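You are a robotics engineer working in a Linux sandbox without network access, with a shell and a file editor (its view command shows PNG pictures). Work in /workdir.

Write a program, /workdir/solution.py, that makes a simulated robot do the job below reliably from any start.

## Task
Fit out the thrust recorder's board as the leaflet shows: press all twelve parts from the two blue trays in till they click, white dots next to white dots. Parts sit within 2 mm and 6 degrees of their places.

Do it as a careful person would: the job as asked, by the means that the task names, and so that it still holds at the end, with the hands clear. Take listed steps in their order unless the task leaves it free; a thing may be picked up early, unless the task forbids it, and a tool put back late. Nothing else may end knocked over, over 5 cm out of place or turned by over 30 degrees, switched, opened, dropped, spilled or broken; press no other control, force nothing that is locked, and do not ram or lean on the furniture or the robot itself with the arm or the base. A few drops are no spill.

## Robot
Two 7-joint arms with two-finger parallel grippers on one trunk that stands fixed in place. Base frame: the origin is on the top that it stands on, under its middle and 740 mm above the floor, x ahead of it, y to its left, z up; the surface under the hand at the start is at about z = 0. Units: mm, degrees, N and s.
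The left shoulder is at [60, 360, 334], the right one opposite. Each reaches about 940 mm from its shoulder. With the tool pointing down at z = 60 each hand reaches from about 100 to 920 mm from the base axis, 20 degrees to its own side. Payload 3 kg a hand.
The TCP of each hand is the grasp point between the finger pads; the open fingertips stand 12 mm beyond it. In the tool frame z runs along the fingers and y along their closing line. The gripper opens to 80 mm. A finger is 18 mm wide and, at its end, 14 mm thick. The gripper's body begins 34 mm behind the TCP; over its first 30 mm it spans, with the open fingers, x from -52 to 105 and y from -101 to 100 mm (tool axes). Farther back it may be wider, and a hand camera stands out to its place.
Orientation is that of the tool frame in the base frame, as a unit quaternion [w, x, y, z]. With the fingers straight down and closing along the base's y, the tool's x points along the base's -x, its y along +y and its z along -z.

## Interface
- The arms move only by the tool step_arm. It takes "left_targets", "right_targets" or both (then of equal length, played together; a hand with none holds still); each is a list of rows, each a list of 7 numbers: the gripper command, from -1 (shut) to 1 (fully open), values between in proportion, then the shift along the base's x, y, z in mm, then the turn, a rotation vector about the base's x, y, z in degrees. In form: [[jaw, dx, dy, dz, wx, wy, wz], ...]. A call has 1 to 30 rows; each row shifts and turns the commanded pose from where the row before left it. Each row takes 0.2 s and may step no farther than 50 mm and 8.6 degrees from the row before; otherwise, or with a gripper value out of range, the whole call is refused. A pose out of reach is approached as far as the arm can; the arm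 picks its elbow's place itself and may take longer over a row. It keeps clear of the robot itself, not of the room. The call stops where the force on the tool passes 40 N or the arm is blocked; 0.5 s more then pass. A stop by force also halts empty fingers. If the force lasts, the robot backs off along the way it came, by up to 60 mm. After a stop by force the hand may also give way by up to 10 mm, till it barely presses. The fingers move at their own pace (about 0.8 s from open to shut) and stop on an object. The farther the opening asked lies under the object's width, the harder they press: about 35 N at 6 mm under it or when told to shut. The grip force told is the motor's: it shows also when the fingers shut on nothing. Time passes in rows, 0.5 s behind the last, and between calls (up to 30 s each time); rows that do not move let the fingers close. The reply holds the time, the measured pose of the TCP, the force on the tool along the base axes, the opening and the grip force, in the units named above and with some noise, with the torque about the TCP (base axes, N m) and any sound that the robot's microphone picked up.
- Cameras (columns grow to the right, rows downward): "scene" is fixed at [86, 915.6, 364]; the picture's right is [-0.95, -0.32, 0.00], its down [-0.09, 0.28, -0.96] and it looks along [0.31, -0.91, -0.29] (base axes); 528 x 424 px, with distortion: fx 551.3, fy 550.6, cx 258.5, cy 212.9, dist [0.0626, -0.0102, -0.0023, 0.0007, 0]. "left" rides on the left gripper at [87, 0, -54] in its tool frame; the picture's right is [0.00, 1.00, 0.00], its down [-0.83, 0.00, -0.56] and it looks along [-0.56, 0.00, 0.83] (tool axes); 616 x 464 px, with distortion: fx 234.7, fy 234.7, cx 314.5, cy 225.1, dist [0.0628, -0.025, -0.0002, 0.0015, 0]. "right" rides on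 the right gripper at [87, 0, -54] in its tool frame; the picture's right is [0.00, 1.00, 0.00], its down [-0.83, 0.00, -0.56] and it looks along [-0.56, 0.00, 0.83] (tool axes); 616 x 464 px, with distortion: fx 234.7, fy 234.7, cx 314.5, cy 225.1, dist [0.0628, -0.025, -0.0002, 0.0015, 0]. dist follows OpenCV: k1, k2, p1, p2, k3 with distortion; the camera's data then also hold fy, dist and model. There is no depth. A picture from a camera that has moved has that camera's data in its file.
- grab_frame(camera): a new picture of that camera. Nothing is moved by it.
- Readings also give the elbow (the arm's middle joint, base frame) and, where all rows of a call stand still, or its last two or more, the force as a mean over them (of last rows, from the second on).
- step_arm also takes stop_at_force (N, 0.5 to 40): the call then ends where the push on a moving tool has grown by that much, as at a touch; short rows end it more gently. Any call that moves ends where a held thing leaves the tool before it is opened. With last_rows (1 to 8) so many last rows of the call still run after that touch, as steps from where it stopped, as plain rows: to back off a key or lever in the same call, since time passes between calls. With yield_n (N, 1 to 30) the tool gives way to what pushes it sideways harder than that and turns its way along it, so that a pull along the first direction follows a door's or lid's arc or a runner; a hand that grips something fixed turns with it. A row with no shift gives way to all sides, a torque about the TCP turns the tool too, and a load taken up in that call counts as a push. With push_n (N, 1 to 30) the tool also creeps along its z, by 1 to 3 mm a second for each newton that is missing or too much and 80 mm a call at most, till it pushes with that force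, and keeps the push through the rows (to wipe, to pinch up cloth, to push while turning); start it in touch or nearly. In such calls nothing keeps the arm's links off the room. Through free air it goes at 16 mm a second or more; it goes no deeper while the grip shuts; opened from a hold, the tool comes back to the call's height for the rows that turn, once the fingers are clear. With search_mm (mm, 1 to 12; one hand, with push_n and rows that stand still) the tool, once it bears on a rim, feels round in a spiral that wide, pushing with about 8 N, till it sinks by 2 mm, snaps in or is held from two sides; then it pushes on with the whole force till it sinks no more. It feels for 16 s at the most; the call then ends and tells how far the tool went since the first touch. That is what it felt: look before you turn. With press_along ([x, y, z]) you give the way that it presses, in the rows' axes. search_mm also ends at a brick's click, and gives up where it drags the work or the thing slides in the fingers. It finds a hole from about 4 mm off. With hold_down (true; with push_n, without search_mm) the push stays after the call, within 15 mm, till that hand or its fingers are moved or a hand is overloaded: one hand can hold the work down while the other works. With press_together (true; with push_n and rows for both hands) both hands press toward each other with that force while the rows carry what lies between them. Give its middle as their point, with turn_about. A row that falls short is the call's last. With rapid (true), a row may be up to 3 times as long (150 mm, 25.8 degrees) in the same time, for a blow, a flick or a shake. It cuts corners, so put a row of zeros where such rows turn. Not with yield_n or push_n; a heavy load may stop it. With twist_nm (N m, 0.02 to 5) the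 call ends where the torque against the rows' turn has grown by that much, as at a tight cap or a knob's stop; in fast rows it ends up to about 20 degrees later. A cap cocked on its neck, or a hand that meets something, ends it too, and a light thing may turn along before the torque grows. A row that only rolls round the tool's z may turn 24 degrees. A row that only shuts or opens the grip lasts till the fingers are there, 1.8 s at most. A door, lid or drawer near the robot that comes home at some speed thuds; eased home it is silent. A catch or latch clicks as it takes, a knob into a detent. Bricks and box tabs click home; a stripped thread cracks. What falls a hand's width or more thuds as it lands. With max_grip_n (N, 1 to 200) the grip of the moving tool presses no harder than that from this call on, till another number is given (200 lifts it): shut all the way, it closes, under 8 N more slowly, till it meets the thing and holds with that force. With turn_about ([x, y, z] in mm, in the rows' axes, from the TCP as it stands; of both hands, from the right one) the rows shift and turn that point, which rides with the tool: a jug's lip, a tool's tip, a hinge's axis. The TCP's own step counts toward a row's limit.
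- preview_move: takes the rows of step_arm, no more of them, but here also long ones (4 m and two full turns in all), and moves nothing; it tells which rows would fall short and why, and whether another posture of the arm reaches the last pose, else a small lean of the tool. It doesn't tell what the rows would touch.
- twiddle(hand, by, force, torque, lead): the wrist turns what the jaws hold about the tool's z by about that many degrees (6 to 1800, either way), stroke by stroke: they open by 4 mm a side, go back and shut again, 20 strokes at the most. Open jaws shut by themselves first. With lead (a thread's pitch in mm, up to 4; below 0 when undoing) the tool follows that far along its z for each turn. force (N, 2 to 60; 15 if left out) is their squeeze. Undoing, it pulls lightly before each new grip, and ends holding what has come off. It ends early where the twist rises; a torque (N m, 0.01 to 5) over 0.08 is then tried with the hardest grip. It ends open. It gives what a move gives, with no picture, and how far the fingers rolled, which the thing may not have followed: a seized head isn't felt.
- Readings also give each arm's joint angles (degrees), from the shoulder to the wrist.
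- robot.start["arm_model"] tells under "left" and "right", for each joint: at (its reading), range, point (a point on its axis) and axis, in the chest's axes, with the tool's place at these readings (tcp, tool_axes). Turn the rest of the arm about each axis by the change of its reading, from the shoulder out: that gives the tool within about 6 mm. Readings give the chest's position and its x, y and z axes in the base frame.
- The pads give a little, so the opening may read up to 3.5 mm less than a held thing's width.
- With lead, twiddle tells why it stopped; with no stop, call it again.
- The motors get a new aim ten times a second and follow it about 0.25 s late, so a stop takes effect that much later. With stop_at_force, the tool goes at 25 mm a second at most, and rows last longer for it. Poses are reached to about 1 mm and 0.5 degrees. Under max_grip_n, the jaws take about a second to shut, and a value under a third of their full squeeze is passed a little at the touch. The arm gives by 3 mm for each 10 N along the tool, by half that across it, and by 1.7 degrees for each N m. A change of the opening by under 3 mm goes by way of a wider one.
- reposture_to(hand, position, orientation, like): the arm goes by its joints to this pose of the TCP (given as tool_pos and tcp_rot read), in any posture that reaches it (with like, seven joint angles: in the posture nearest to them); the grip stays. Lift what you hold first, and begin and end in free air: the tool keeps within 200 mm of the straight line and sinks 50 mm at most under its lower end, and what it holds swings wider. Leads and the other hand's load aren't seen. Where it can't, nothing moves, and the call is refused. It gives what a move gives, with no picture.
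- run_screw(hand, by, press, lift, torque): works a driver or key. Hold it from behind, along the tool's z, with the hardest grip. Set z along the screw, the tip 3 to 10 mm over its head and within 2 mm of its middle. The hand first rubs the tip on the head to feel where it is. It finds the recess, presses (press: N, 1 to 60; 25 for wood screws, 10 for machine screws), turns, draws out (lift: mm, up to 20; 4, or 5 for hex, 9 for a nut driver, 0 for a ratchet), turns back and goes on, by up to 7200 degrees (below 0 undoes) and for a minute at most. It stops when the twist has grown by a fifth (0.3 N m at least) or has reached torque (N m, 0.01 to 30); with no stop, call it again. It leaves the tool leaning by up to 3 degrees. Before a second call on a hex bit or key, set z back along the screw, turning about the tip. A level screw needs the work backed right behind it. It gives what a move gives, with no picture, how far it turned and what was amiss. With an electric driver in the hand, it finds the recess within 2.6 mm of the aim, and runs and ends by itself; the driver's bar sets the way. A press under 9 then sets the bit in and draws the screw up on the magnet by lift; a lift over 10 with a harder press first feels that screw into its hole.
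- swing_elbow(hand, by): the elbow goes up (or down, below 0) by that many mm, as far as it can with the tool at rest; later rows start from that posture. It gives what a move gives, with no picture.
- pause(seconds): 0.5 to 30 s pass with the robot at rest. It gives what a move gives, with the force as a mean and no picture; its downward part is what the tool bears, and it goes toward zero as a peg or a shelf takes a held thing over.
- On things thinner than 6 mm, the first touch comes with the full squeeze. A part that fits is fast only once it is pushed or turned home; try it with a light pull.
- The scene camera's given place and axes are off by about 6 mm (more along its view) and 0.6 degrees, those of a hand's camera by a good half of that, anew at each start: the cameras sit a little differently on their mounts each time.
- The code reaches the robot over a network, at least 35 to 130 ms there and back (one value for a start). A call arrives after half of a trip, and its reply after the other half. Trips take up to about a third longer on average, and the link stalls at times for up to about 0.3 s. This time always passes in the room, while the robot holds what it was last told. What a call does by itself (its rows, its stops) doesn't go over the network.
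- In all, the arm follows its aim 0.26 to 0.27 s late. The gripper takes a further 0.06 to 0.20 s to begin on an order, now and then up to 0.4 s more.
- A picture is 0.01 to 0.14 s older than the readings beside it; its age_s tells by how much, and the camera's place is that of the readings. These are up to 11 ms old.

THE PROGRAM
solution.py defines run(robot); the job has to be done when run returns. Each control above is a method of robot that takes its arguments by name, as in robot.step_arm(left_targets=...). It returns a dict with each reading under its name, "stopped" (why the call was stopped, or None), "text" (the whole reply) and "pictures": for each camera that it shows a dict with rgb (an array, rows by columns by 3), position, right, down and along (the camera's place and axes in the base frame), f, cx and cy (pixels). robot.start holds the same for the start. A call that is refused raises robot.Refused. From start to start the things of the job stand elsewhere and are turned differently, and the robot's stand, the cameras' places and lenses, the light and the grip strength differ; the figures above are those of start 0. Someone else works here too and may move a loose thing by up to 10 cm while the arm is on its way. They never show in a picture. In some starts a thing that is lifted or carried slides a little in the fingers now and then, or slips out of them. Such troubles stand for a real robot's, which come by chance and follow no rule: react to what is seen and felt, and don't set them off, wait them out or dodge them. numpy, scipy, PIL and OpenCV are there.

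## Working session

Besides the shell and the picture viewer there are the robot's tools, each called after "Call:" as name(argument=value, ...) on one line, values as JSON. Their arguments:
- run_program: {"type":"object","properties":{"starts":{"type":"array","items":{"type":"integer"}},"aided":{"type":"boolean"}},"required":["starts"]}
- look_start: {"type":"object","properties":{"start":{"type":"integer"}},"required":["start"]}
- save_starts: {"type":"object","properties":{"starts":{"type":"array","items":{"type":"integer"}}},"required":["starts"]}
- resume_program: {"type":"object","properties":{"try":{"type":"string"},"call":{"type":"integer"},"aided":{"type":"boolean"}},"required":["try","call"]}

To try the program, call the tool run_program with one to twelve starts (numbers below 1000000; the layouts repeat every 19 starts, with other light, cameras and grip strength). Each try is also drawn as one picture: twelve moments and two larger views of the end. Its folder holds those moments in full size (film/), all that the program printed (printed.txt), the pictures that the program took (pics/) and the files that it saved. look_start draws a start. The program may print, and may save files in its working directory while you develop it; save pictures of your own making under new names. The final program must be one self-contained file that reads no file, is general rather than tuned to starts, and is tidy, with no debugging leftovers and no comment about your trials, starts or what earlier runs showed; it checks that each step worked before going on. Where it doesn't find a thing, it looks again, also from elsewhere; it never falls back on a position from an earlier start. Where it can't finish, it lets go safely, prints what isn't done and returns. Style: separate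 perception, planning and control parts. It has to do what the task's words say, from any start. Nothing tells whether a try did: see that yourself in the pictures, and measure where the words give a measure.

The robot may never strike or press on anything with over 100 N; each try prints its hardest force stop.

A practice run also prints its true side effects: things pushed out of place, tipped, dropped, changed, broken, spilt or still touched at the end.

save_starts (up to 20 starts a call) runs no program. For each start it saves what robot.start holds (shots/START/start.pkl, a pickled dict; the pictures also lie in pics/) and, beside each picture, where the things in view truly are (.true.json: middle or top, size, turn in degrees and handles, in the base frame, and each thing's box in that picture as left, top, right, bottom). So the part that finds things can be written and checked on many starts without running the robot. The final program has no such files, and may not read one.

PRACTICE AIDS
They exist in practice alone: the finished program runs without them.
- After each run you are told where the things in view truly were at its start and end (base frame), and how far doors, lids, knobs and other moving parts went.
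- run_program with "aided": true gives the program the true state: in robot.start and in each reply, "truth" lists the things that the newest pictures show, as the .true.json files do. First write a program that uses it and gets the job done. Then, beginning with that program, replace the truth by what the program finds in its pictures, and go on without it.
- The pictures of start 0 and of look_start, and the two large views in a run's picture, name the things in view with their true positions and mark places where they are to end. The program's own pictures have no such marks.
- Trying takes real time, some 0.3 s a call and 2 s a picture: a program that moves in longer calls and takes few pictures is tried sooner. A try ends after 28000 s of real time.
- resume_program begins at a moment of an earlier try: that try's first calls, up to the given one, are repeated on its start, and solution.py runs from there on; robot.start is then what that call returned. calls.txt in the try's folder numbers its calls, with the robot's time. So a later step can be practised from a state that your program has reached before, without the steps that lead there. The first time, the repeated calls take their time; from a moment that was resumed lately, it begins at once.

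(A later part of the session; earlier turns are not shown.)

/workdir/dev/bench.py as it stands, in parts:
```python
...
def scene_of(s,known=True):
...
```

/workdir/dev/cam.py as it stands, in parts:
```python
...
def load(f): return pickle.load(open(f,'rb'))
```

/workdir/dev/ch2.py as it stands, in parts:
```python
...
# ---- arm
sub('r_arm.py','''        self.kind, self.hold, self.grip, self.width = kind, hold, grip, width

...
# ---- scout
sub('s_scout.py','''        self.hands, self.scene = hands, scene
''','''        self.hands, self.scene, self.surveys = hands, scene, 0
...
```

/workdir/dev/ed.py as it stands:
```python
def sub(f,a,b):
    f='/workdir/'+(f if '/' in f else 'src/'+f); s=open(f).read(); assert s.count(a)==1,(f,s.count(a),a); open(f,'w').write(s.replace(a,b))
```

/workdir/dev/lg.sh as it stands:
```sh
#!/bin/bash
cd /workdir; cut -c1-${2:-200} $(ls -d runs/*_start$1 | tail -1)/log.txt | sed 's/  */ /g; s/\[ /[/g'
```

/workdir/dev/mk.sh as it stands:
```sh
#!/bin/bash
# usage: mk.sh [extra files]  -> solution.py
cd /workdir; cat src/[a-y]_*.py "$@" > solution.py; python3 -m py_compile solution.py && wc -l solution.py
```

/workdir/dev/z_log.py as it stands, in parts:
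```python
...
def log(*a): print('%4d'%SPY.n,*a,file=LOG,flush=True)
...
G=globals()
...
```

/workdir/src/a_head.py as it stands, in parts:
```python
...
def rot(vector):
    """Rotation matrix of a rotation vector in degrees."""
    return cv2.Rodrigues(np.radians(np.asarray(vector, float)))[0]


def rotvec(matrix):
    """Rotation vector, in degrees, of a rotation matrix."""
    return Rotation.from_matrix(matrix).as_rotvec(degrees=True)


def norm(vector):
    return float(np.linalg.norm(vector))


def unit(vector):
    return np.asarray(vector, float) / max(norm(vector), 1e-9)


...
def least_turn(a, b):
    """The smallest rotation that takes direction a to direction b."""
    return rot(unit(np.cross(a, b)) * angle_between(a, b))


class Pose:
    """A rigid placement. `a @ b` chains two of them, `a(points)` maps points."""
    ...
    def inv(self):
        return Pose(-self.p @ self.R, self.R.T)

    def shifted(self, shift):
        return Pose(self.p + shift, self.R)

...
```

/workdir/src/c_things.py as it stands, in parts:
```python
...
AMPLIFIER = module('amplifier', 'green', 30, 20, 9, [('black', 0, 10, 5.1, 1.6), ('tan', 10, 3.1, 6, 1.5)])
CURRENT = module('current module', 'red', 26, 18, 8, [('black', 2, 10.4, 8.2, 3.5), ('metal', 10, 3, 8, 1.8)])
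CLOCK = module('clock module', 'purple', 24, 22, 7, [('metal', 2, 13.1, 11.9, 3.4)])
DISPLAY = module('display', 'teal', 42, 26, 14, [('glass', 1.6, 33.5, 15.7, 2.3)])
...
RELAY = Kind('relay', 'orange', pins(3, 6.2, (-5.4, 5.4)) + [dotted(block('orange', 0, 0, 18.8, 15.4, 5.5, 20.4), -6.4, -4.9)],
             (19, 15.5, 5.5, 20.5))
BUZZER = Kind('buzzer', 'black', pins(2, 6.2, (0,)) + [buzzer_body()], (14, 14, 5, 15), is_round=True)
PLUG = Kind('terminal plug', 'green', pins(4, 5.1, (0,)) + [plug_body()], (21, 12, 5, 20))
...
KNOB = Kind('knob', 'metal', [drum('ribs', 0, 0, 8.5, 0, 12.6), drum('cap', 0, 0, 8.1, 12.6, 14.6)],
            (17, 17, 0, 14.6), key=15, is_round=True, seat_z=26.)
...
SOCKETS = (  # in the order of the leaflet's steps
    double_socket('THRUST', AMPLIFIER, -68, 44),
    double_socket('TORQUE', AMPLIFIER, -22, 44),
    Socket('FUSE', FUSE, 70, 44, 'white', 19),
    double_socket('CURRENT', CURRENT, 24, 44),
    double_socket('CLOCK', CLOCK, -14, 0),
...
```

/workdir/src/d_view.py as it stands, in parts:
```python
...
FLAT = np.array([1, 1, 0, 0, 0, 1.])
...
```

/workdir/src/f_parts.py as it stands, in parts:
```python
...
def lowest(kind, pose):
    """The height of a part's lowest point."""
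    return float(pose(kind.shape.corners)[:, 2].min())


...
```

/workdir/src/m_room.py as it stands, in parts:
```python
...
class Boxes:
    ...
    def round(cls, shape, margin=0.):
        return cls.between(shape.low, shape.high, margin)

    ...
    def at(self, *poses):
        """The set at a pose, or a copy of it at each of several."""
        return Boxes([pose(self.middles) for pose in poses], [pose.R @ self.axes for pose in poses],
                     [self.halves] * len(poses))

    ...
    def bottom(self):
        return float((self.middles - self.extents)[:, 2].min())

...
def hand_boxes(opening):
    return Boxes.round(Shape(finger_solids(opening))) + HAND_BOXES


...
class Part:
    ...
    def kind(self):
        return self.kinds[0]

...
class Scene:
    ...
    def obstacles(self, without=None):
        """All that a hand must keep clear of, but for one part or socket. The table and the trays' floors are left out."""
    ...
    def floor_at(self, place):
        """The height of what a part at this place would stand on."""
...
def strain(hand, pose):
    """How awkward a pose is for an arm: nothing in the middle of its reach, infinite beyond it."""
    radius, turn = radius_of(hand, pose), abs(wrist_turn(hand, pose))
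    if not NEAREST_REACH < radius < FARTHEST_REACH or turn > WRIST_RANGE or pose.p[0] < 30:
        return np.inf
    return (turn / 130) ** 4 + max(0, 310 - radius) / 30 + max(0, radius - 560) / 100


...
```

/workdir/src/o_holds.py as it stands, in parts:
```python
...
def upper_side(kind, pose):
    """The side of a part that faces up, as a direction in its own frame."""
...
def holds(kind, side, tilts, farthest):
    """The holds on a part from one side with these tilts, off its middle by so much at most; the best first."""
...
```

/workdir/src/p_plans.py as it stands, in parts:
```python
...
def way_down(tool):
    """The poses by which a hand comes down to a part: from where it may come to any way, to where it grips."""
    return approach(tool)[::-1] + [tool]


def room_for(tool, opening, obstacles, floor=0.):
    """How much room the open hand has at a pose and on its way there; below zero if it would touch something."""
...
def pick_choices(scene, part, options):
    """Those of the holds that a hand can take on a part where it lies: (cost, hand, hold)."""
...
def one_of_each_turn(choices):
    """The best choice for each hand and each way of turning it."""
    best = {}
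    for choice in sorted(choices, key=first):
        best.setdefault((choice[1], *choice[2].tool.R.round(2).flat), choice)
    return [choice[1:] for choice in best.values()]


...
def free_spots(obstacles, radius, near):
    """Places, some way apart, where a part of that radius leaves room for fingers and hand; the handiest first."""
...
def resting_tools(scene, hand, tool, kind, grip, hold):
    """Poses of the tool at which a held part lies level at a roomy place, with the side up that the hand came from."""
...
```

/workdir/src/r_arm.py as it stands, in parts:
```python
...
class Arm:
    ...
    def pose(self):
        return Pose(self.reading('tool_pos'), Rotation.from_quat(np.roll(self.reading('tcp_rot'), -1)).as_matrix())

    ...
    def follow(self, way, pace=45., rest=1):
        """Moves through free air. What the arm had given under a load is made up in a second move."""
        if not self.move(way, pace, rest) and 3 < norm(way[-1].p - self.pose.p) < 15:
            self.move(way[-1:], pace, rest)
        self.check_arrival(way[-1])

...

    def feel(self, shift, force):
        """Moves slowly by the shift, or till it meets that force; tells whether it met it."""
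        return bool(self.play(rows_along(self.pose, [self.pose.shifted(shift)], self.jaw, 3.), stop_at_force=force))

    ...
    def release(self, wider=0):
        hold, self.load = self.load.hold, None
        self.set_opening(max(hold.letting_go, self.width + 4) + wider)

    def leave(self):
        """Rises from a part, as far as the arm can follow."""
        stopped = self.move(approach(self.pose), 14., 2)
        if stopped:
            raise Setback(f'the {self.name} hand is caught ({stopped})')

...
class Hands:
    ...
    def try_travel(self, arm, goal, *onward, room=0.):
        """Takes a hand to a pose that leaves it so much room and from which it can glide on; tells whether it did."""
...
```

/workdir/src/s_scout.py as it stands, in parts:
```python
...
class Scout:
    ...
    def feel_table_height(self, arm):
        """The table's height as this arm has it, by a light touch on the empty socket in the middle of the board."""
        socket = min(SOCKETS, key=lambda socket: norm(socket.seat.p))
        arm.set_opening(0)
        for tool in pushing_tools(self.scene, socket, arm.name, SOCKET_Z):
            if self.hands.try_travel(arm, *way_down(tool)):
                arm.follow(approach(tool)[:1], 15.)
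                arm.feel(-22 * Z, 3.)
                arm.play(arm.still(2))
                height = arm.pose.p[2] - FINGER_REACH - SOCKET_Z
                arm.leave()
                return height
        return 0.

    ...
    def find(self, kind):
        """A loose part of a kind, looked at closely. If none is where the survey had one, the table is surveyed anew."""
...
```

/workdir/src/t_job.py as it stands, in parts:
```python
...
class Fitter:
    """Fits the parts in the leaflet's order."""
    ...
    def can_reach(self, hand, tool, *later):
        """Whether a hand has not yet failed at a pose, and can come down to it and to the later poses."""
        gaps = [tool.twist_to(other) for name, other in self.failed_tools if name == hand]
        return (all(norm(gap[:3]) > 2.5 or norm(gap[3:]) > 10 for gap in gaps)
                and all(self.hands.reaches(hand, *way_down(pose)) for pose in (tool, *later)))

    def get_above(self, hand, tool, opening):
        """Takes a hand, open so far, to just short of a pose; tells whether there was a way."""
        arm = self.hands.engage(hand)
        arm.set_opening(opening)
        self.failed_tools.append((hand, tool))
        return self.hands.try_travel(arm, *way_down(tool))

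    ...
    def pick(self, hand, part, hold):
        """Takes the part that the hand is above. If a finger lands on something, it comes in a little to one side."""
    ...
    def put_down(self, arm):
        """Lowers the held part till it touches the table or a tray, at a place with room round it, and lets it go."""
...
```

```bash
cd /workdir/dev; export OMP_NUM_THREADS=1; cat ../src/o_holds.py; python3 - <<'EOF'
from ed import sub
sub('r_arm.py','''    def feel(self, shift, force):''','''    def feel(self, shift, force, pace=3.):''')
sub('r_arm.py','''self.jaw, 3.), stop_at_force=force))''','''self.jaw, pace), stop_at_force=force))''')
sub('s_scout.py','arm.feel(-22 * Z, 3.)','arm.feel(-22 * Z, 3., 1.2)')
EOF
cat > z_rests.py <<'EOF'


# ---- odd rests experiment ----
BOARDS={0:(356,4,-94),1:(338,-80,-3),2:(354,6,-91),3:(338,-72,-84),4:(365,40,-90),5:(378,-159,-69),6:(258,40,-92),7:(351,-65,-86),8:(362,-73,-94),9:(324,48,-93),10:(392,-9,-87),11:(313,88,-92),12:(379,-60,-87),13:(326,-45,-89),14:(365,90,-90),15:(362,103,-6),16:(306,101,-87),17:(292,-79,-159),18:(394,240,-106)}
FOCUS={2:'THRUST/y RELAY/y',14:'CURRENT/y MENU/y',12:'CPU/y MOTOR/h',8:'RELAY/x TORQUE/y',11:'CLOCK/y BUZZER/y',16:'MOTOR/x DISPLAY/y',17:'MENU/y THRUST/y',5:'FUSE/h CLOCK/y',7:'CURRENT/x MOTOR/h',13:'DISPLAY/y MOTOR/h',15:'BUZZER/y CPU/y',10:'CLOCK/x RELAY/y'}
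CAP=900; Fitter.MOST_STEPS=8; Fitter.inspect=lambda s:None
def focus():
    if 'PLAN' not in G:
        b=[t for t in SPY.start['truth'] if 'carrier' in t['name']][0]; n=min(BOARDS,key=lambda k:norm(np.r_[b['centre'][:2],b['yaw']]-BOARDS[k]))
        G['PLAN']=dict(w.split('/') for w in FOCUS[n].split()); log('layout',n,PLAN)
    return PLAN
Fitter.waiting=lambda s:[k for l in focus() for k in SOCKETS if k.label==l and k not in s.scene.seated]
_advance=Fitter.advance
def advance(s,socket):
    how=focus()[socket.label]
    if not how: return _advance(s,socket)
    PLAN[socket.label]=''; part=s.scout.find(socket.kind); up=upper_side(part.kind,part.pose)
    H={}
    for h in holds(part.kind,up,(33,-56,45,-45),3):
        if part.kind.is_round: sides=[unit(-h.tool.R[:,2]*[1,1,0])]
        else: sides={'x':(X,-X),'y':(Y,-Y),'h':(-Z,)}[how]
        for side in sides:
            if abs(h.tool.R[:,1]@side)<.2 and -side@h.tool.R[:,2]>.5 and abs(side@up)<.5: H[h]=side
    for hand,hold in one_of_each_turn(pick_choices(s.scene,part,list(H))):
        tool=part.pose@hold.tool; turned=copy.copy(hold); turned.side=H[hold]
        if s.can_reach(hand,tool) and any(s.can_reach(hand,r) for r in itertools.islice(resting_tools(s.scene,hand,tool,part.kind,hold.tool.inv(),turned),6)) and s.get_above(hand,tool,hold.opening):
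            arm=s.pick(hand,part,hold); arm.load.hold=turned; log('ODD REST',socket.label,how); s.put_down(arm); s.must_take_stock=True; return
    log('NO ODD REST',socket.label,len(H))
Fitter.advance=advance
EOF
cd ..; dev/mk.sh dev/z_log.py dev/z_rests.py
```

```text
# ======================================================================================================================
# Planning: how to hold a part
# ======================================================================================================================

PLAYS = (4., 3., 2.)  # how much room each finger may be given as it comes down beside a part


class Hold:
    """A way to hold a part from one side: the tool's pose in its frame, the width held, the openings before and after."""

    def __init__(self, side, tool, least_width, width, play, cost):
        self.side, self.tool, self.cost = side, tool, cost
        self.least_width, self.width = least_width, width  # these differ where the fuse's blades may meet a finger
        self.opening, self.letting_go = int(round(width + 2 * play)), int(round(width + 4))


def extent(kind, direction):
    """Half the size of a part's body along a direction of its own frame."""
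    half = np.ptp(kind.body, axis=0) / 2
    if kind.is_round:
        return half[0] * norm(direction[:2]) + half[2] * abs(direction[2])
    return half @ abs(direction)


def upper_side(kind, pose):
    """The side of a part that faces up, as a direction in its own frame."""
    up = pose.R[2]
    if kind.is_round and abs(up[2]) < .7:
        return unit(up * [1, 1, 0])
    axis = abs(up * [1, 1, 1 + .6 * kind.is_flat]).argmax()
    return np.eye(3)[axis] * np.sign(up[axis])


def closing_lines(kind, side):
    """The directions in which the fingers can close when they come from that side."""
    if abs(side[2]) > .7:
        return [rot(Z * turn)[:, 1] for turn in range(0, 360, 15 if kind.is_round else 90)]
    return [np.cross(side, Z), np.cross(Z, side), Z, -Z]


def hold_at(kind, side, line, bite, slide=0., tilt=0., play=4., cost=0.):
    """Fingers that come from a side, close along a line and reach `bite` past the body's near face."""
    across = np.cross(side, line)
    turn = np.array([across, line, -side]).T @ rot(-Y * tilt)
    lowest_corner = FINGER_REACH * abs(turn[:, 2] @ side) + FINGER_WIDTH / 2 * abs(turn[:, 0] @ side)
    place = (kind.body.mean(0) + side * (extent(kind, side) - bite + lowest_corner)
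             + across * (slide - 9 * turn[:, 2] @ across))
    width = 2 * extent(kind, line)
    if abs(line[2]) > .7 and not kind.pins:
        place, width = place - Z * (kind.body[:, 2].mean() - kind.height / 2), kind.height
    return Hold(side, Pose(place, turn), 2 * extent(kind, line), width, play, cost)


def bites(kind, side, line=Y):
    """How far the fingers may reach down a part, the firmest first. They never squeeze on pins, which stick in the pads."""
    if abs(line[2]) > .7 and kind.pins:
        above_pins = extent(kind, side) - max(side[:2] @ pin[:2] for pin in kind.pins) - 1.8
        return [above_pins] * int(above_pins > 3)
    if kind.is_flat and abs(side[2]) > .7:
        return [3.4] if side[2] > 0 else [4.3, 2.6]
    full = 2 * extent(kind, side) - (1.5 if abs(side[2]) > .7 else .9)
    shallow = (9.5,) if kind.is_round and abs(side[2]) < .7 else (6.5, 3.8)
    return [min(full, 12.)] + [bite for bite in shallow if bite < full - 1]


def dot_cost(kind, side, line):
    """The buzzer can spin in the fingers, so it is best held with its dot toward the hand's camera."""
    return max(0, angle_between(BUZZER_DOT, np.cross(side, line)) - 25) / 35 if kind is BUZZER and side[2] > .7 else 0.


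def holds(kind, side, tilts, farthest):
    """The holds on a part from one side with these tilts, off its middle by so much at most; the best first."""
    found = []
    for line in closing_lines(kind, side):
        room = extent(kind, np.cross(side, line))
        steps = [step for step in (3, 6, 9, 13) if step <= min(farthest, room + 2 * (not kind.is_round))]
        slides = [0] + steps + [-step for step in steps]
        for (rank, bite), slide, tilt, play in itertools.product(enumerate(bites(kind, side, line)), slides, tilts, PLAYS):
            cost = (rank + abs(slide) / 4 + abs(tilt) / 12 + (4 - play) / 1.5 + 4 * (abs(line[2]) > .7)
                    + (extent(kind, line) > room + 1) * (2 if room < 4 else .5) + dot_cost(kind, side, line))
            deeper = kind.is_flat * (side[2] > .7) * min(abs(tilt) / 12, 3)
            found.append(hold_at(kind, side, line, bite + deeper, slide, tilt, play, cost))
    return sorted(found, key=lambda hold: hold.cost)


def handover_holds(kind, side):
    """Pairs of holds for turning a part pins-down: one hand has it from the given side, the other takes it from above."""
    pairs, half = [], extent(kind, Z)
    for line, flip, play in itertools.product(closing_lines(kind, side), (1, -1), PLAYS):
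        if abs(line[2]) > .7:
            continue
        cost = (4 - play) / 1.5 + dot_cost(kind, Z, flip * line) / 2
        if kind.is_flat:
            givers = [hold_at(kind, side, line, bite, play=play) for bite in bites(kind, side)] * int(side[2] < -.7)
            taker = hold_at(kind, Z, flip * np.cross(Z, line), bites(kind, Z)[0])
        else:
            taker = hold_at(kind, Z, flip * line, half - .5)
            if side[2] < -.7:
                givers = [hold_at(kind, side, line, half - 1, play=play)]
            else:
                camera_up = np.cross(side, line)[2]
                givers = [hold_at(kind, side, line, bites(kind, side)[0], -camera_up * (FINGER_WIDTH / 2 + 1), play=play)]
                cost += 2 * (camera_up > 0) + (taker.tool.R[:, 0] @ side > 0)
        for rank, giver in enumerate(givers):
            if HAND_BOXES.at(giver.tool).gap(HAND_BOXES.at(taker.tool)) > 2:
                giver.cost = cost + rank
                pairs.append((giver, taker))
    return sorted(pairs, key=lambda pair: pair[0].cost)


def meeting_poses(giver_hand, giver, taker):
    """Poses of a part in mid-air at which the two hands, leaning toward each other, could both hold it."""
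    one, two = -giver.tool.R[:, 2], -taker.tool.R[:, 2]
    toward = unit(one - two)
    if norm(one + two) > .5:
        ups, heights = [unit(one + two)], (140, 220)
    else:
        cameras = giver.tool.R[:, 0] + taker.tool.R[:, 0]
        ups, heights = [unit(cameras if norm(cameras) > .5 else giver.tool.R[:, 0]) * sign for sign in (1, -1)], (200, 300)
    for spin, z, x, up in itertools.product((0, 25, -25, 50, -50), heights, (400, 350, 300), ups):
        outward = rot(Z * spin) @ Y * side_of(giver_hand)
        turn = np.array([outward, Z, np.cross(outward, Z)]).T @ np.array([toward, up, np.cross(toward, up)])
        yield Pose([x, 0, z], turn)
2976 solution.py
```

Call:
run_program(starts=[192,204,202,198,201,206,207,195,197,203,205,200], aided=true)

```text
start 192: the program ran to its end; ended at 390 s after 325 calls; force stops 0; side effects: none; picture: runs/029_start192/film.png
truly, at the start (base frame, mm): recorder carrier board middle [354.0, 6.0, 18.0], turned -91.0 degrees; blue processor module middle [161.0, 285.0, 6.0], turned 35.0 degrees; green amplifier module middle [416.0, 196.0, 9.0], turned 74.0 degrees; green amplifier module middle [308.0, -190.0, 9.0], turned 138.0 degrees; red current module middle [240.0, -232.0, 6.0], turned 94.0 degrees; purple clock module middle [305.0, 403.0, 6.0], turned 153.0 degrees; teal display module middle [528.0, 277.0, 6.0], turned -166.0 degrees; orange relay middle [418.0, -348.0, 14.0], turned -87.0 degrees; black buzzer middle [456.0, 8.0, 8.0], turned -149.0 degrees; yellow fuse middle [365.0, -180.0, 6.0], turned 140.0 degrees; green terminal plug middle [219.0, -121.0, 6.0], turned -125.0 degrees; green terminal plug middle [226.0, -54.0, 6.0], turned -45.0 degrees; silver menu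 knob middle [475.0, -127.0, 8.0], turned -106.0 degrees; thrust recorder leaflet middle [615.0, -10.0, 133.0], turned -90.0 degrees; blue parts tray middle [361.0, -268.0, 7.0], turned -90.0 degrees; blue module tray middle [365.0, 245.0, 7.0], turned -90.0 degrees
truly, at the end (base frame, mm): recorder carrier board middle [354.0, 6.0, 18.0], turned -91.0 degrees; blue processor module middle [161.0, 285.0, 6.0], turned 35.0 degrees; green amplifier module middle [416.0, 196.0, 9.0], turned 74.0 degrees; green amplifier module middle [399.0, 73.0, 26.0], turned -90.0 degrees; red current module middle [240.0, -232.0, 6.0], turned 94.0 degrees; purple clock module middle [305.0, 403.0, 6.0], turned 153.0 degrees; teal display module middle [528.0, 277.0, 6.0], turned -166.0 degrees; orange relay middle [354.0, -24.0, 30.0], turned -91.0 degrees; black buzzer middle [456.0, 8.0, 8.0], turned -149.0 degrees; yellow fuse middle [365.0, -180.0, 6.0], turned 140.0 degrees; green terminal plug middle [219.0, -121.0, 6.0], turned -125.0 degrees; green terminal plug middle [226.0, -54.0, 6.0], turned -45.0 degrees; silver menu knob middle [475.0, -127.0, 8.0], turned -106.0 degrees
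THRUST: the amplifier slipped out of the left hand
THRUST: the left hand did not get where it was sent (stopped (left hand): the held thing left the tool; the commanded pose is now the measured one)
all twelve parts are in

start 204: the program ran to its end; ended at 285 s after 230 calls; force stops 0; side effects: none; picture: runs/029_start204/film.png
truly, at the start (base frame, mm): recorder carrier board middle [365.0, 90.0, 18.0], turned -90.0 degrees; blue processor module middle [207.0, 152.0, 6.0], turned -99.0 degrees; green amplifier module middle [373.0, 344.0, 9.0], turned 22.0 degrees; green amplifier module middle [504.0, -206.0, 5.0], turned 8.0 degrees; red current module middle [368.0, -128.0, 10.0], turned -92.0 degrees; purple clock module middle [201.0, 102.0, 6.0], turned -2.0 degrees; teal display module middle [429.0, 369.0, 10.0], turned 6.0 degrees; orange relay middle [179.0, 2.0, 10.0], turned -33.0 degrees; black buzzer middle [198.0, 374.0, 8.0], turned 177.0 degrees; yellow fuse middle [472.0, 53.0, 9.0], turned -3.0 degrees; green terminal plug middle [471.0, 129.0, 6.0], turned -28.0 degrees; green terminal plug middle [471.0, 177.0, 6.0], turned 65.0 degrees; silver menu knob middle [221.0, -15.0, 8.0], turned -135.0 degrees; blue module tray middle [365.0, 345.0, 7.0], turned -90.0 degrees; thrust recorder leaflet middle [606.0, 78.0, 133.0], turned -90.0 degrees; teal junior t-shirt middle [366.0, 649.0, 38.0]
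truly, at the end (base frame, mm): recorder carrier board middle [365.0, 90.0, 18.0], turned -90.0 degrees; blue processor module middle [207.0, 152.0, 6.0], turned -99.0 degrees; green amplifier module middle [373.0, 344.0, 9.0], turned 22.0 degrees; green amplifier module middle [504.0, -206.0, 5.0], turned 8.0 degrees; red current module middle [409.0, 66.0, 26.0], turned -90.0 degrees; purple clock module middle [201.0, 102.0, 6.0], turned -2.0 degrees; teal display module middle [429.0, 369.0, 10.0], turned 6.0 degrees; orange relay middle [179.0, 2.0, 10.0], turned -33.0 degrees; black buzzer middle [198.0, 374.0, 8.0], turned 177.0 degrees; yellow fuse middle [472.0, 53.0, 9.0], turned -3.0 degrees; green terminal plug middle [471.0, 129.0, 6.0], turned -28.0 degrees; green terminal plug middle [471.0, 177.0, 6.0], turned 65.0 degrees; silver menu knob middle [321.0, 57.0, 32.0], turned -138.0 degrees
all twelve parts are in

start 202: the program ran to its end; ended at 377 s after 305 calls; force stops 0; side effects: none; picture: runs/029_start202/film.png
truly, at the start (base frame, mm): recorder carrier board middle [379.0, -60.0, 18.0], turned -87.0 degrees; blue processor module middle [340.0, 277.0, 10.0], turned 41.0 degrees; green amplifier module middle [254.0, -50.0, 5.0], turned 2.0 degrees; green amplifier module middle [390.0, -381.0, 9.0], turned -17.0 degrees; red current module middle [571.0, -309.0, 6.0], turned 3.0 degrees; purple clock module middle [165.0, 105.0, 6.0], turned -167.0 degrees; teal display module middle [156.0, 231.0, 6.0], turned -88.0 degrees; orange relay middle [408.0, -224.0, 14.0], turned -169.0 degrees; black buzzer middle [487.0, 4.0, 8.0], turned -170.0 degrees; yellow fuse middle [243.0, -396.0, 9.0], turned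 -174.0 degrees; green terminal plug middle [404.0, -293.0, 10.0], turned 31.0 degrees; green terminal plug middle [282.0, 216.0, 10.0], turned -32.0 degrees; silver menu knob middle [137.0, -212.0, 8.0], turned -4.0 degrees; thrust recorder leaflet middle [615.0, -60.0, 133.0], turned -90.0 degrees; yellow duster middle [341.0, -644.0, 17.0]; blue module tray middle [365.0, 195.0, 7.0], turned -90.0 degrees
truly, at the end (base frame, mm): recorder carrier board middle [379.0, -60.0, 18.0], turned -87.0 degrees; blue processor module middle [376.0, 6.0, 26.0], turned -87.0 degrees; green amplifier module middle [254.0, -50.0, 5.0], turned 2.0 degrees; green amplifier module middle [389.0, -381.0, 9.0], turned -17.0 degrees; red current module middle [571.0, -309.0, 6.0], turned 3.0 degrees; purple clock module middle [165.0, 105.0, 6.0], turned -167.0 degrees; teal display module middle [156.0, 231.0, 6.0], turned -88.0 degrees; orange relay middle [407.0, -224.0, 14.0], turned -169.0 degrees; black buzzer middle [487.0, 4.0, 8.0], turned -170.0 degrees; yellow fuse middle [243.0, -396.0, 9.0], turned -174.0 degrees; green terminal plug middle [383.0, -135.0, 30.0], turned -87.0 degrees; green terminal plug middle [309.0, 270.0, 10.0], turned -33.0 degrees; silver menu knob middle [137.0, -212.0, 8.0], turned -4.0 degrees
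all twelve parts are in

start 198: the program ran to its end; ended at 336 s after 272 calls; force stops 0; side effects: none; picture: runs/029_start198/film.png
truly, at the start (base frame, mm): recorder carrier board middle [362.0, -73.0, 18.0], turned -94.0 degrees; blue processor module middle [186.0, 6.0, 6.0], turned -170.0 degrees; green amplifier module middle [380.0, 281.0, 9.0], turned -108.0 degrees; green amplifier module middle [280.0, -238.0, 9.0], turned -178.0 degrees; red current module middle [452.0, -415.0, 6.0], turned 56.0 degrees; purple clock module middle [199.0, -143.0, 6.0], turned -53.0 degrees; teal display module middle [107.0, 161.0, 6.0], turned -23.0 degrees; orange relay middle [398.0, -274.0, 14.0], turned 116.0 degrees; black buzzer middle [245.0, 112.0, 12.0], turned 43.0 degrees; yellow fuse middle [220.0, -227.0, 6.0], turned -80.0 degrees; green terminal plug middle [180.0, -241.0, 6.0], turned 67.0 degrees; green terminal plug middle [176.0, -58.0, 6.0], turned -143.0 degrees; silver menu knob middle [488.0, -366.0, 8.0], turned 175.0 degrees; thrust recorder leaflet middle [563.0, -96.0, 133.0], turned -92.0 degrees; blue parts tray middle [315.0, -315.0, 7.0], turned -90.0 degrees; blue module tray middle [315.0, 195.0, 7.0], turned -90.0 degrees
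truly, at the end (base frame, mm): recorder carrier board middle [362.0, -73.0, 18.0], turned -94.0 degrees; blue processor module middle [186.0, 6.0, 6.0], turned -170.0 degrees; green amplifier module middle [408.0, -55.0, 25.0], turned -93.0 degrees; green amplifier module middle [280.0, -238.0, 9.0], turned -178.0 degrees; red current module middle [452.0, -415.0, 6.0], turned 56.0 degrees; purple clock module middle [199.0, -143.0, 6.0], turned -53.0 degrees; teal display module middle [107.0, 161.0, 6.0], turned -23.0 degrees; orange relay middle [360.0, -103.0, 30.0], turned -94.0 degrees; black buzzer middle [245.0, 112.0, 12.0], turned 43.0 degrees; yellow fuse middle [220.0, -227.0, 6.0], turned -80.0 degrees; green terminal plug middle [180.0, -241.0, 6.0], turned 67.0 degrees; green terminal plug middle [176.0, -58.0, 6.0], turned -143.0 degrees; silver menu knob middle [488.0, -366.0, 8.0], turned 175.0 degrees
all twelve parts are in

start 201: the program ran to its end; ended at 373 s after 321 calls; force stops 0; side effects: none; picture: runs/029_start201/film.png
truly, at the start (base frame, mm): recorder carrier board middle [313.0, 88.0, 18.0], turned -92.0 degrees; blue processor module middle [325.0, 411.0, 10.0], turned -158.0 degrees; green amplifier module middle [243.0, 422.0, 9.0], turned 65.0 degrees; green amplifier module middle [60.0, -192.0, 5.0], turned 71.0 degrees; red current module middle [387.0, -150.0, 10.0], turned 100.0 degrees; purple clock module middle [424.0, 28.0, 6.0], turned 169.0 degrees; teal display module middle [158.0, 220.0, 6.0], turned 66.0 degrees; orange relay middle [161.0, -2.0, 10.0], turned -154.0 degrees; black buzzer middle [331.0, 512.0, 8.0], turned 154.0 degrees; yellow fuse middle [309.0, -83.0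, 6.0], turned 160.0 degrees; green terminal plug middle [462.0, -171.0, 6.0], turned -114.0 degrees; green terminal plug middle [286.0, 350.0, 10.0], turned -63.0 degrees; silver menu knob middle [368.0, -108.0, 12.0], turned 82.0 degrees; thrust recorder leaflet middle [562.0, 87.0, 133.0], turned -89.0 degrees; blue module tray middle [315.0, 345.0, 7.0], turned -90.0 degrees; blue parts tray middle [315.0, -165.0, 7.0], turned -90.0 degrees
truly, at the end (base frame, mm): recorder carrier board middle [313.0, 88.0, 18.0], turned -92.0 degrees; blue processor module middle [325.0, 411.0, 10.0], turned -158.0 degrees; green amplifier module middle [243.0, 422.0, 9.0], turned 65.0 degrees; green amplifier module middle [60.0, -192.0, 5.0], turned 71.0 degrees; red current module middle [387.0, -150.0, 10.0], turned 100.0 degrees; purple clock module middle [313.0, 102.0, 26.0], turned -91.0 degrees; teal display module middle [158.0, 220.0, 6.0], turned 66.0 degrees; orange relay middle [161.0, -2.0, 10.0], turned -154.0 degrees; black buzzer middle [269.0, 95.0, 27.0], turned -92.0 degrees; yellow fuse middle [309.0, -83.0, 6.0], turned 160.0 degrees; green terminal plug middle [462.0, -171.0, 6.0], turned -114.0 degrees; green terminal plug middle [286.0, 350.0, 10.0], turned -63.0 degrees; silver menu knob middle [368.0, -108.0, 12.0], turned 82.0 degrees
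the buzzer has gone in askew and is taken out again
all twelve parts are in

start 206: the program ran to its end; ended at 423 s after 346 calls; force stops 0; side effects: none; picture: runs/029_start206/film.png
truly, at the start (base frame, mm): recorder carrier board middle [306.0, 101.0, 18.0], turned -87.0 degrees; blue processor module middle [254.0, 330.0, 10.0], turned -45.0 degrees; green amplifier module middle [143.0, 195.0, 5.0], turned -95.0 degrees; green amplifier module middle [219.0, -250.0, 9.0], turned -139.0 degrees; red current module middle [223.0, -84.0, 10.0], turned -3.0 degrees; purple clock module middle [392.0, 433.0, 10.0], turned -46.0 degrees; teal display module middle [258.0, 263.0, 10.0], turned 156.0 degrees; orange relay middle [271.0, -46.0, 10.0], turned 6.0 degrees; black buzzer middle [413.0, 177.0, 8.0], turned 115.0 degrees; green terminal plug middle [406.0, 33.0, 6.0], turned 124.0 degrees; green terminal plug middle [357.0, 289.0, 10.0], turned -61.0 degrees; silver menu knob middle [375.0, -143.0, 12.0], turned 23.0 degrees; thrust recorder leaflet middle [567.0, 77.0, 133.0], turned -89.0 degrees; blue module tray middle [315.0, 345.0, 7.0], turned -90.0 degrees; blue parts tray middle [311.0, -167.0, 7.0], turned -92.0 degrees
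truly, at the end (base frame, mm): recorder carrier board middle [306.0, 101.0, 18.0], turned -87.0 degrees; blue processor module middle [254.0, 330.0, 10.0], turned -45.0 degrees; green amplifier module middle [143.0, 195.0, 5.0], turned -95.0 degrees; green amplifier module middle [219.0, -250.0, 9.0], turned -139.0 degrees; red current module middle [223.0, -84.0, 10.0], turned -3.0 degrees; purple clock module middle [392.0, 433.0, 10.0], turned -46.0 degrees; teal display module middle [258.0, 159.0, 25.0], turned -87.0 degrees; orange relay middle [271.0, -46.0, 10.0], turned 6.0 degrees; black buzzer middle [413.0, 177.0, 8.0], turned 115.0 degrees; yellow fuse middle [185.0, 33.0, 9.0], turned -97.0 degrees; green terminal plug middle [406.0, 33.0, 6.0], turned 124.0 degrees; green terminal plug middle [310.0, 27.0, 30.0], turned -87.0 degrees; silver menu knob middle [375.0, -143.0, 12.0], turned 23.0 degrees
all twelve parts are in

start 207: the program ran to its end; ended at 330 s after 286 calls; force stops 0; side effects: none; picture: runs/029_start207/film.png
truly, at the start (base frame, mm): recorder carrier board middle [292.0, -79.0, 18.0], turned -159.0 degrees; blue processor module middle [305.0, 287.0, 10.0], turned -21.0 degrees; green amplifier module middle [378.0, 119.0, 9.0], turned 142.0 degrees; green amplifier module middle [287.0, -230.0, 9.0], turned 167.0 degrees; red current module middle [225.0, -392.0, 10.0], turned -142.0 degrees; purple clock module middle [306.0, 246.0, 10.0], turned -176.0 degrees; teal display module middle [184.0, 85.0, 6.0], turned 66.0 degrees; orange relay middle [404.0, -459.0, 10.0], turned -151.0 degrees; black buzzer middle [263.0, 181.0, 12.0], turned 11.0 degrees; yellow fuse middle [442.0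, -211.0, 9.0], turned -24.0 degrees; green terminal plug middle [324.0, -441.0, 6.0], turned 94.0 degrees; green terminal plug middle [426.0, 72.0, 6.0], turned 28.0 degrees; silver menu knob middle [237.0, -223.0, 12.0], turned -92.0 degrees; thrust recorder leaflet middle [565.0, -60.0, 133.0], turned -90.0 degrees; blue parts tray middle [315.0, -315.0, 7.0], turned -90.0 degrees; yellow duster middle [291.0, -644.0, 17.0]
truly, at the end (base frame, mm): recorder carrier board middle [192.0, -73.0, 18.0], turned -160.0 degrees; blue processor module middle [305.0, 287.0, 10.0], turned -21.0 degrees; green amplifier module middle [378.0, 119.0, 9.0], turned 142.0 degrees; green amplifier module middle [271.0, -91.0, 25.0], turned -160.0 degrees; red current module middle [225.0, -392.0, 10.0], turned -142.0 degrees; purple clock module middle [306.0, 246.0, 10.0], turned -176.0 degrees; teal display module middle [184.0, 85.0, 6.0], turned 66.0 degrees; orange relay middle [404.0, -459.0, 10.0], turned -151.0 degrees; black buzzer middle [263.0, 181.0, 12.0], turned 11.0 degrees; green terminal plug middle [324.0, -441.0, 6.0], turned 94.0 degrees; green terminal plug middle [426.0, 72.0, 6.0], turned 28.0 degrees; silver menu knob middle [146.0, -43.0, 32.0], turned -75.0 degrees
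all twelve parts are in

start 195: the program ran to its end; ended at 400 s after 336 calls; force stops 0; side effects: none; picture: runs/029_start195/film.png
truly, at the start (base frame, mm): recorder carrier board middle [378.0, -159.0, 18.0], turned -69.0 degrees; blue processor module middle [120.0, 144.0, 6.0], turned -59.0 degrees; green amplifier module middle [319.0, 100.0, 9.0], turned -105.0 degrees; green amplifier module middle [174.0, -250.0, 5.0], turned -15.0 degrees; red current module middle [178.0, -341.0, 6.0], turned -148.0 degrees; purple clock module middle [322.0, 5.0, 10.0], turned -124.0 degrees; teal display module middle [161.0, 18.0, 6.0], turned -15.0 degrees; orange relay middle [212.0, -195.0, 10.0], turned 6.0 degrees; black buzzer middle [426.0, 60.0, 12.0], turned -66.0 degrees; yellow fuse middle [397.0, -405.0, 6.0], turned 136.0 degrees; green terminal plug middle [207.0, -83.0, 6.0], turned 66.0 degrees; green terminal plug middle [416.0, 24.0, 10.0], turned -48.0 degrees; silver menu knob middle [418.0, -355.0, 12.0], turned -91.0 degrees; thrust recorder leaflet middle [602.0, -140.0, 133.0], turned -89.0 degrees; blue parts tray middle [360.0, -432.0, 7.0], turned -89.0 degrees; yellow duster middle [341.0, -744.0, 17.0]
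truly, at the end (base frame, mm): recorder carrier board middle [347.0, -160.0, 18.0], turned -69.0 degrees; blue processor module middle [120.0, 144.0, 6.0], turned -59.0 degrees; green amplifier module middle [319.0, 100.0, 9.0], turned -105.0 degrees; green amplifier module middle [174.0, -250.0, 5.0], turned -15.0 degrees; red current module middle [178.0, -341.0, 6.0], turned -148.0 degrees; purple clock module middle [342.0, -147.0, 26.0], turned -69.0 degrees; teal display module middle [161.0, 18.0, 6.0], turned -15.0 degrees; orange relay middle [212.0, -195.0, 10.0], turned 6.0 degrees; black buzzer middle [426.0, 60.0, 12.0], turned -66.0 degrees; yellow fuse middle [413.0, -210.0, 28.0], turned 111.0 degrees; green terminal plug middle [207.0, -83.0, 6.0], turned 66.0 degrees; green terminal plug middle [416.0, 24.0, 10.0], turned -48.0 degrees; silver menu knob middle [418.0, -355.0, 12.0], turned -91.0 degrees
all twelve parts are in

start 197: the program ran to its end; ended at 448 s after 368 calls; force stops 0; side effects: none; picture: runs/029_start197/film.png
truly, at the start (base frame, mm): recorder carrier board middle [351.0, -65.0, 18.0], turned -86.0 degrees; blue processor module middle [472.0, -73.0, 6.0], turned 96.0 degrees; green amplifier module middle [206.0, -32.0, 5.0], turned -90.0 degrees; green amplifier module middle [463.0, 32.0, 5.0], turned -104.0 degrees; red current module middle [320.0, -225.0, 10.0], turned 60.0 degrees; purple clock module middle [278.0, 279.0, 10.0], turned 71.0 degrees; teal display module middle [170.0, 195.0, 6.0], turned 59.0 degrees; orange relay middle [220.0, -456.0, 10.0], turned 21.0 degrees; black buzzer middle [246.0, 82.0, 8.0], turned -143.0 degrees; yellow fuse middle [502.0, -363.0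, 9.0], turned -56.0 degrees; green terminal plug middle [235.0, -285.0, 6.0], turned 110.0 degrees; green terminal plug middle [498.0, 227.0, 6.0], turned -166.0 degrees; silver menu knob middle [241.0, -390.0, 8.0], turned 132.0 degrees; thrust recorder leaflet middle [611.0, -67.0, 133.0], turned -91.0 degrees; blue parts tray middle [365.0, -315.0, 7.0], turned -90.0 degrees; blue module tray middle [365.0, 195.0, 7.0], turned -90.0 degrees
truly, at the end (base frame, mm): recorder carrier board middle [351.0, -65.0, 18.0], turned -86.0 degrees; blue processor module middle [472.0, -73.0, 6.0], turned 96.0 degrees; green amplifier module middle [206.0, -32.0, 5.0], turned -90.0 degrees; green amplifier module middle [463.0, 32.0, 5.0], turned -104.0 degrees; red current module middle [396.0, -86.0, 26.0], turned -86.0 degrees; purple clock module middle [278.0, 279.0, 10.0], turned 71.0 degrees; teal display module middle [170.0, 195.0, 6.0], turned 59.0 degrees; orange relay middle [220.0, -456.0, 10.0], turned 21.0 degrees; black buzzer middle [246.0, 82.0, 8.0], turned -143.0 degrees; yellow fuse middle [502.0, -363.0, 9.0], turned -56.0 degrees; green terminal plug middle [356.0, -140.0, 30.0], turned -86.0 degrees; green terminal plug middle [498.0, 227.0, 6.0], turned -166.0 degrees; silver menu knob middle [241.0, -390.0, 8.0], turned 132.0 degrees
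all twelve parts are in

start 203: the program ran to its end; ended at 338 s after 289 calls; force stops 0; side effects: none; picture: runs/029_start203/film.png
truly, at the start (base frame, mm): recorder carrier board middle [326.0, -45.0, 18.0], turned -89.0 degrees; blue processor module middle [338.0, 108.0, 10.0], turned -147.0 degrees; green amplifier module middle [189.0, -50.0, 5.0], turned -96.0 degrees; green amplifier module middle [328.0, -192.0, 5.0], turned 1.0 degrees; red current module middle [387.0, -283.0, 10.0], turned 39.0 degrees; purple clock module middle [237.0, 351.0, 6.0], turned -58.0 degrees; teal display module middle [279.0, 112.0, 10.0], turned 90.0 degrees; orange relay middle [297.0, -324.0, 14.0], turned 8.0 degrees; yellow fuse middle [447.0, -176.0, 9.0], turned 0.0 degrees; green terminal plug middle [263.0, 220.0, 10.0], turned 67.0 degrees; silver menu knob middle [392.0, -399.0, 12.0], turned 103.0 degrees; thrust recorder leaflet middle [565.0, -60.0, 133.0], turned -90.0 degrees; blue parts tray middle [326.0, -319.0, 7.0], turned -88.0 degrees; blue module tray middle [315.0, 195.0, 7.0], turned -90.0 degrees; yellow duster middle [291.0, -644.0, 17.0]
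truly, at the end (base frame, mm): recorder carrier board middle [326.0, -45.0, 18.0], turned -89.0 degrees; blue processor module middle [338.0, 108.0, 10.0], turned -147.0 degrees; green amplifier module middle [189.0, -50.0, 5.0], turned -96.0 degrees; green amplifier module middle [328.0, -192.0, 5.0], turned 1.0 degrees; red current module middle [387.0, -283.0, 10.0], turned 39.0 degrees; purple clock module middle [237.0, 351.0, 6.0], turned -58.0 degrees; teal display module middle [281.0, 15.0, 25.0], turned -89.0 degrees; orange relay middle [297.0, -324.0, 14.0], turned 8.0 degrees; black buzzer middle [236.0, 112.0, 12.0], turned 99.0 degrees; yellow fuse middle [447.0, -176.0, 9.0], turned 0.0 degrees; green terminal plug middle [207.0, -374.0, 6.0], turned -178.0 degrees; green terminal plug middle [327.0, -119.0, 30.0], turned -89.0 degrees; silver menu knob middle [392.0, -399.0, 12.0], turned 103.0 degrees
all twelve parts are in

start 205: the program ran to its end; ended at 481 s after 415 calls; force stops 0; side effects: none; picture: runs/029_start205/film.png
truly, at the start (base frame, mm): recorder carrier board middle [362.0, 103.0, 18.0], turned -6.0 degrees; blue processor module middle [300.0, 439.0, 10.0], turned 50.0 degrees; green amplifier module middle [520.0, 413.0, 5.0], turned -9.0 degrees; green amplifier module middle [388.0, -133.0, 9.0], turned 176.0 degrees; red current module middle [381.0, -51.0, 10.0], turned -76.0 degrees; purple clock module middle [310.0, 242.0, 6.0], turned -75.0 degrees; teal display module middle [464.0, 233.0, 6.0], turned 21.0 degrees; orange relay middle [501.0, -144.0, 10.0], turned 97.0 degrees; yellow fuse middle [278.0, -60.0, 6.0], turned -57.0 degrees; green terminal plug middle [351.0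, -193.0, 10.0], turned 37.0 degrees; green terminal plug middle [222.0, 245.0, 6.0], turned 141.0 degrees; silver menu knob middle [315.0, -262.0, 8.0], turned 140.0 degrees; thrust recorder leaflet middle [615.0, 140.0, 133.0], turned -90.0 degrees; blue parts tray middle [365.0, -115.0, 7.0], turned -90.0 degrees; yellow duster middle [341.0, -444.0, 17.0]; blue module tray middle [365.0, 395.0, 7.0], turned -90.0 degrees
truly, at the end (base frame, mm): recorder carrier board middle [362.0, 103.0, 18.0], turned -6.0 degrees; blue processor module middle [296.0, 110.0, 26.0], turned -5.0 degrees; green amplifier module middle [520.0, 413.0, 5.0], turned -9.0 degrees; green amplifier module middle [388.0, -133.0, 9.0], turned 176.0 degrees; red current module middle [381.0, -51.0, 10.0], turned -76.0 degrees; purple clock module middle [310.0, 242.0, 6.0], turned -75.0 degrees; teal display module middle [464.0, 233.0, 6.0], turned 21.0 degrees; orange relay middle [501.0, -144.0, 10.0], turned 97.0 degrees; black buzzer middle [351.0, 60.0, 27.0], turned -7.0 degrees; yellow fuse middle [278.0, -60.0, 6.0], turned -57.0 degrees; green terminal plug middle [351.0, -193.0, 10.0], turned 37.0 degrees; green terminal plug middle [222.0, 245.0, 6.0], turned 141.0 degrees; silver menu knob middle [315.0, -262.0, 8.0], turned 140.0 degrees
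BUZZER: the buzzer cannot be brought to its socket as it is held
all twelve parts are in

start 200: the program ran to its end; ended at 272 s after 233 calls; force stops 0; side effects: none; picture: runs/029_start200/film.png
truly, at the start (base frame, mm): recorder carrier board middle [392.0, -9.0, 18.0], turned -87.0 degrees; blue processor module middle [210.0, 84.0, 6.0], turned 123.0 degrees; green amplifier module middle [256.0, 26.0, 5.0], turned -88.0 degrees; green amplifier module middle [387.0, -353.0, 9.0], turned 147.0 degrees; red current module middle [358.0, -215.0, 10.0], turned 84.0 degrees; purple clock module middle [395.0, 249.0, 10.0], turned -103.0 degrees; teal display module middle [516.0, 289.0, 6.0], turned -28.0 degrees; orange relay middle [289.0, -264.0, 14.0], turned -20.0 degrees; black buzzer middle [293.0, 339.0, 12.0], turned 67.0 degrees; yellow fuse middle [216.0, -193.0, 9.0], turned 10.0 degrees; green terminal plug middle [234.0, -229.0, 6.0], turned -146.0 degrees; green terminal plug middle [275.0, 239.0, 10.0], turned 96.0 degrees; silver menu knob middle [325.0, -172.0, 12.0], turned -168.0 degrees; thrust recorder leaflet middle [615.0, 26.0, 133.0], turned -92.0 degrees; blue parts tray middle [365.0, -265.0, 7.0], turned -90.0 degrees; blue module tray middle [365.0, 245.0, 7.0], turned -90.0 degrees
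truly, at the end (base frame, mm): recorder carrier board middle [392.0, -9.0, 18.0], turned -87.0 degrees; blue processor module middle [210.0, 84.0, 6.0], turned 123.0 degrees; green amplifier module middle [256.0, 26.0, 5.0], turned -88.0 degrees; green amplifier module middle [387.0, -353.0, 9.0], turned 147.0 degrees; red current module middle [358.0, -215.0, 10.0], turned 84.0 degrees; purple clock module middle [391.0, 5.0, 26.0], turned -87.0 degrees; teal display module middle [516.0, 289.0, 6.0], turned -28.0 degrees; orange relay middle [393.0, -39.0, 30.0], turned -87.0 degrees; black buzzer middle [293.0, 339.0, 12.0], turned 67.0 degrees; yellow fuse middle [216.0, -193.0, 9.0], turned 10.0 degrees; green terminal plug middle [234.0, -229.0, 6.0], turned -146.0 degrees; green terminal plug middle [275.0, 239.0, 10.0], turned 96.0 degrees; silver menu knob middle [325.0, -172.0, 12.0], turned -168.0 degrees
all twelve parts are in
```

```bash
cd /workdir; for s in 192 204 202 198 201 206 207 195 197 203 205 200; do echo "== $s: $(dev/lg.sh $s 150 | grep -c 'NO ODD') no; $(dev/lg.sh $s 150 | grep 'NO ODD' | awk '{printf "%s(%s) ", $5,$6}')"; dev/lg.sh $s 150 | awk '/ ODD REST/ && !/NO ODD/{f=1} f' | grep "ODD REST\|recognise [23]v [a-z]\|SETBACK\|drag\|hand_over\|press" | grep -v "NO ODD" | sed 's/low.* s\([0-9]\)/s\1/; s/TRUE//' | cut -c1-112 | sed 's/\(press [A-Za-z]* h[-0-9.]*\).*/\1/; s/hand_over.*/hand_over/'; done
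```

```text
== 192: 2 no; THRUST(72) RELAY(216) 
== 204: 2 no; CURRENT(72) MENU(2592) 
== 202: 2 no; CPU(72) MOTOR(108) 
== 198: 2 no; RELAY(216) TORQUE(72) 
== 201: 2 no; CLOCK(72) BUZZER(2592) 
== 206: 2 no; MOTOR(72) DISPLAY(72) 
== 207: 2 no; MENU(2592) THRUST(72) 
== 195: 2 no; FUSE(36) CLOCK(72) 
== 197: 2 no; CURRENT(72) MOTOR(108) 
== 203: 2 no; DISPLAY(72) MOTOR(108) 
== 205: 2 no; BUZZER(2592) CPU(72) 
== 200: 2 no; CLOCK(72) RELAY(216) 
```

```bash
cd /workdir/dev; export OMP_NUM_THREADS=1; cat > t_rest.py <<'EOF'
from bench import *
for n,kind,how in ((2,AMPLIFIER,'y'),(2,RELAY,'y'),(14,KNOB,'y'),(12,PLUG,'h'),(7,CURRENT,'x')):
    scene,_=scene_of(n); part=[p for p in scene.parts if p.kind is kind][0]; up=upper_side(kind,part.pose); H={}
    for h in holds(part.kind,up,(33,-56,45,-45),3):
        if part.kind.is_round: sides=[unit(-h.tool.R[:,2]*[1,1,0])]
        else: sides={'x':(X,-X),'y':(Y,-Y),'h':(-Z,)}[how]
        for side in sides:
            if abs(h.tool.R[:,1]@side)<.2 and -side@h.tool.R[:,2]>.5 and abs(side@up)<.5: H[h]=side
    C=one_of_each_turn(pick_choices(scene,part,list(H))); print(kind.name,len(C))
    for hand,hold in C[:5]:
        tool=part.pose@hold.tool; t=copy.copy(hold); t.side=H[hold]
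        rest=least_turn(t.side,Z) if t.side[2]>-.7 else rot(X*180); ly=Pose(R=rest); ly=ly.shifted(-Z*lowest(kind,ly)); g=ly@hold.tool
        print('  ',hand,'tilt',round(np.degrees(np.arcsin(-tool.R[2,0]))),'->',round(np.degrees(np.arcsin(-g.R[2,0]))),'bottom',round(hand_boxes(30).at(g).bottom(),1),len(list(itertools.islice(resting_tools(scene,hand,tool,kind,hold.tool.inv(),t),6))))
EOF
python3 t_rest.py
```

```text
amplifier 1
   right tilt -45 -> 45 bottom -35.3 0
relay 4
   right tilt -45 -> 45 bottom -37.6 0
   right tilt 33 -> -57 bottom -13.6 0
   right tilt -56 -> 34 bottom -13.8 0
   left tilt -45 -> 45 bottom -37.6 0
knob 16
   left tilt -45 -> 45 bottom -36.7 0
   left tilt -45 -> 45 bottom -36.6 0
   right tilt -45 -> 45 bottom -36.7 0
   left tilt -45 -> 45 bottom -36.7 0
   right tilt -45 -> 45 bottom -36.7 0
terminal plug 1
   right tilt -45 -> 45 bottom -38.0 0
current module 1
   left tilt -45 -> 45 bottom -29.3 0
```

```bash
cd /workdir/dev; export OMP_NUM_THREADS=1; python3 - <<'EOF'
s=open('z_rests.py').read()
a=s.index("    for hand,hold in one_of_each_turn(pick")
s=s[:a].replace('(33,-56,45,-45)','(33,-56,27,-50)')+'''    def goals(hand,hold):
        kind=part.kind; base=least_turn(up,Z); rest=rot(rotvec(least_turn(base@H[hold],Z))*(.93 if kind.is_flat else .8))@base; obstacles=s.scene.obstacles(part)
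        for spot in itertools.islice(free_spots(obstacles,kind.radius,part.place),25):
            for turn in range(0,360,30):
                ly=Pose(R=rot(Z*turn)@rest); ly=ly.shifted(spot-ly(kind.shape.middle)*FLAT[:3]+Z*(s.scene.floor_at(spot)+.5-lowest(kind,ly))); g=ly@hold.tool
                g=g.shifted(Z*max(0,s.scene.floor_at(spot)-hand_boxes(30).at(g).bottom()))
                if strain(hand,g)<2 and room_for(g,hold.letting_go+6,obstacles,-5)>1: yield g
    for hand,hold in one_of_each_turn(pick_choices(s.scene,part,list(H))):
        tool=part.pose@hold.tool
        if not s.can_reach(hand,tool): continue
        ends=[g for g in itertools.islice(goals(hand,hold),8) if s.can_reach(hand,g)]
        if ends and s.get_above(hand,tool,hold.opening):
            arm=s.pick(hand,part,hold)
            for g in ends:
                if s.hands.try_travel(arm,*way_down(g)):
                    log('ODD REST',socket.label,how,'%.0f'%lowest(part.kind,g@hold.tool.inv())); arm.follow(way_down(g)[1:],8.); arm.release(6); arm.leave(); break
            s.must_take_stock=True; return
    log('NO ODD REST',socket.label,len(H))
Fitter.advance=advance
'''
open('z_rests.py','w').write(s)
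EOF
tail -22 mock.py | cut -c1-220
```

```text
Hands.try_travel=tt
_th=Hands.try_hop
def th(s,a,g,*x,room=0.):
    r=_th(s,a,g,*x,room=room)
    if not r and room:
        nv=s.navigator(a); o=s.arms[other_hand(a.name)]
        say('nohop',a.name,g.p,'q',a.posture,'gap %.1f'%a.body.at(g).gap(nv.obstacles),'through',nv.hand_gets_through(a.pose,[g]),'marg',list(nv.margins(a.posture[None])[0].round(2)),'->',list(nv.margins(a.linkage.solve(
    return r
Hands.try_hop=th
ONLY=os.environ.get('ONLY')
_ca=Arm.check_arrival
def ca(a,p):
    try: _ca(a,p)
    except Setback:
        say('MISS',a.posture,a.pose.twist_to(p),[f.name for f in traceback.extract_stack()[-6:-1]]); raise
Arm.check_arrival=ca
lib.print=say; Fitter.waiting=lambda s:[k for k in SOCKETS if k not in s.scene.seated and s.steps[k.label]<int(os.environ.get('N',5)) and (not ONLY or k.label in ONLY)]
for n in map(int,sys.argv[1:]):
    M=Mock(n); OUT=[]; t=time.process_time()
    try: lib.run(M)
    except Exception: traceback.print_exc()
    print(n,'t%.0f cpu%.0f'%(M.t,time.process_time()-t),' '.join(f'{k}{v}' for k,v in M.count.items()),'wall%.0f awk%.1f'%(M.least,M.awk),'|',' | '.join(f'{k} x{v}' if v>1 else k for k,v in collections.Counter(OUT).items
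```

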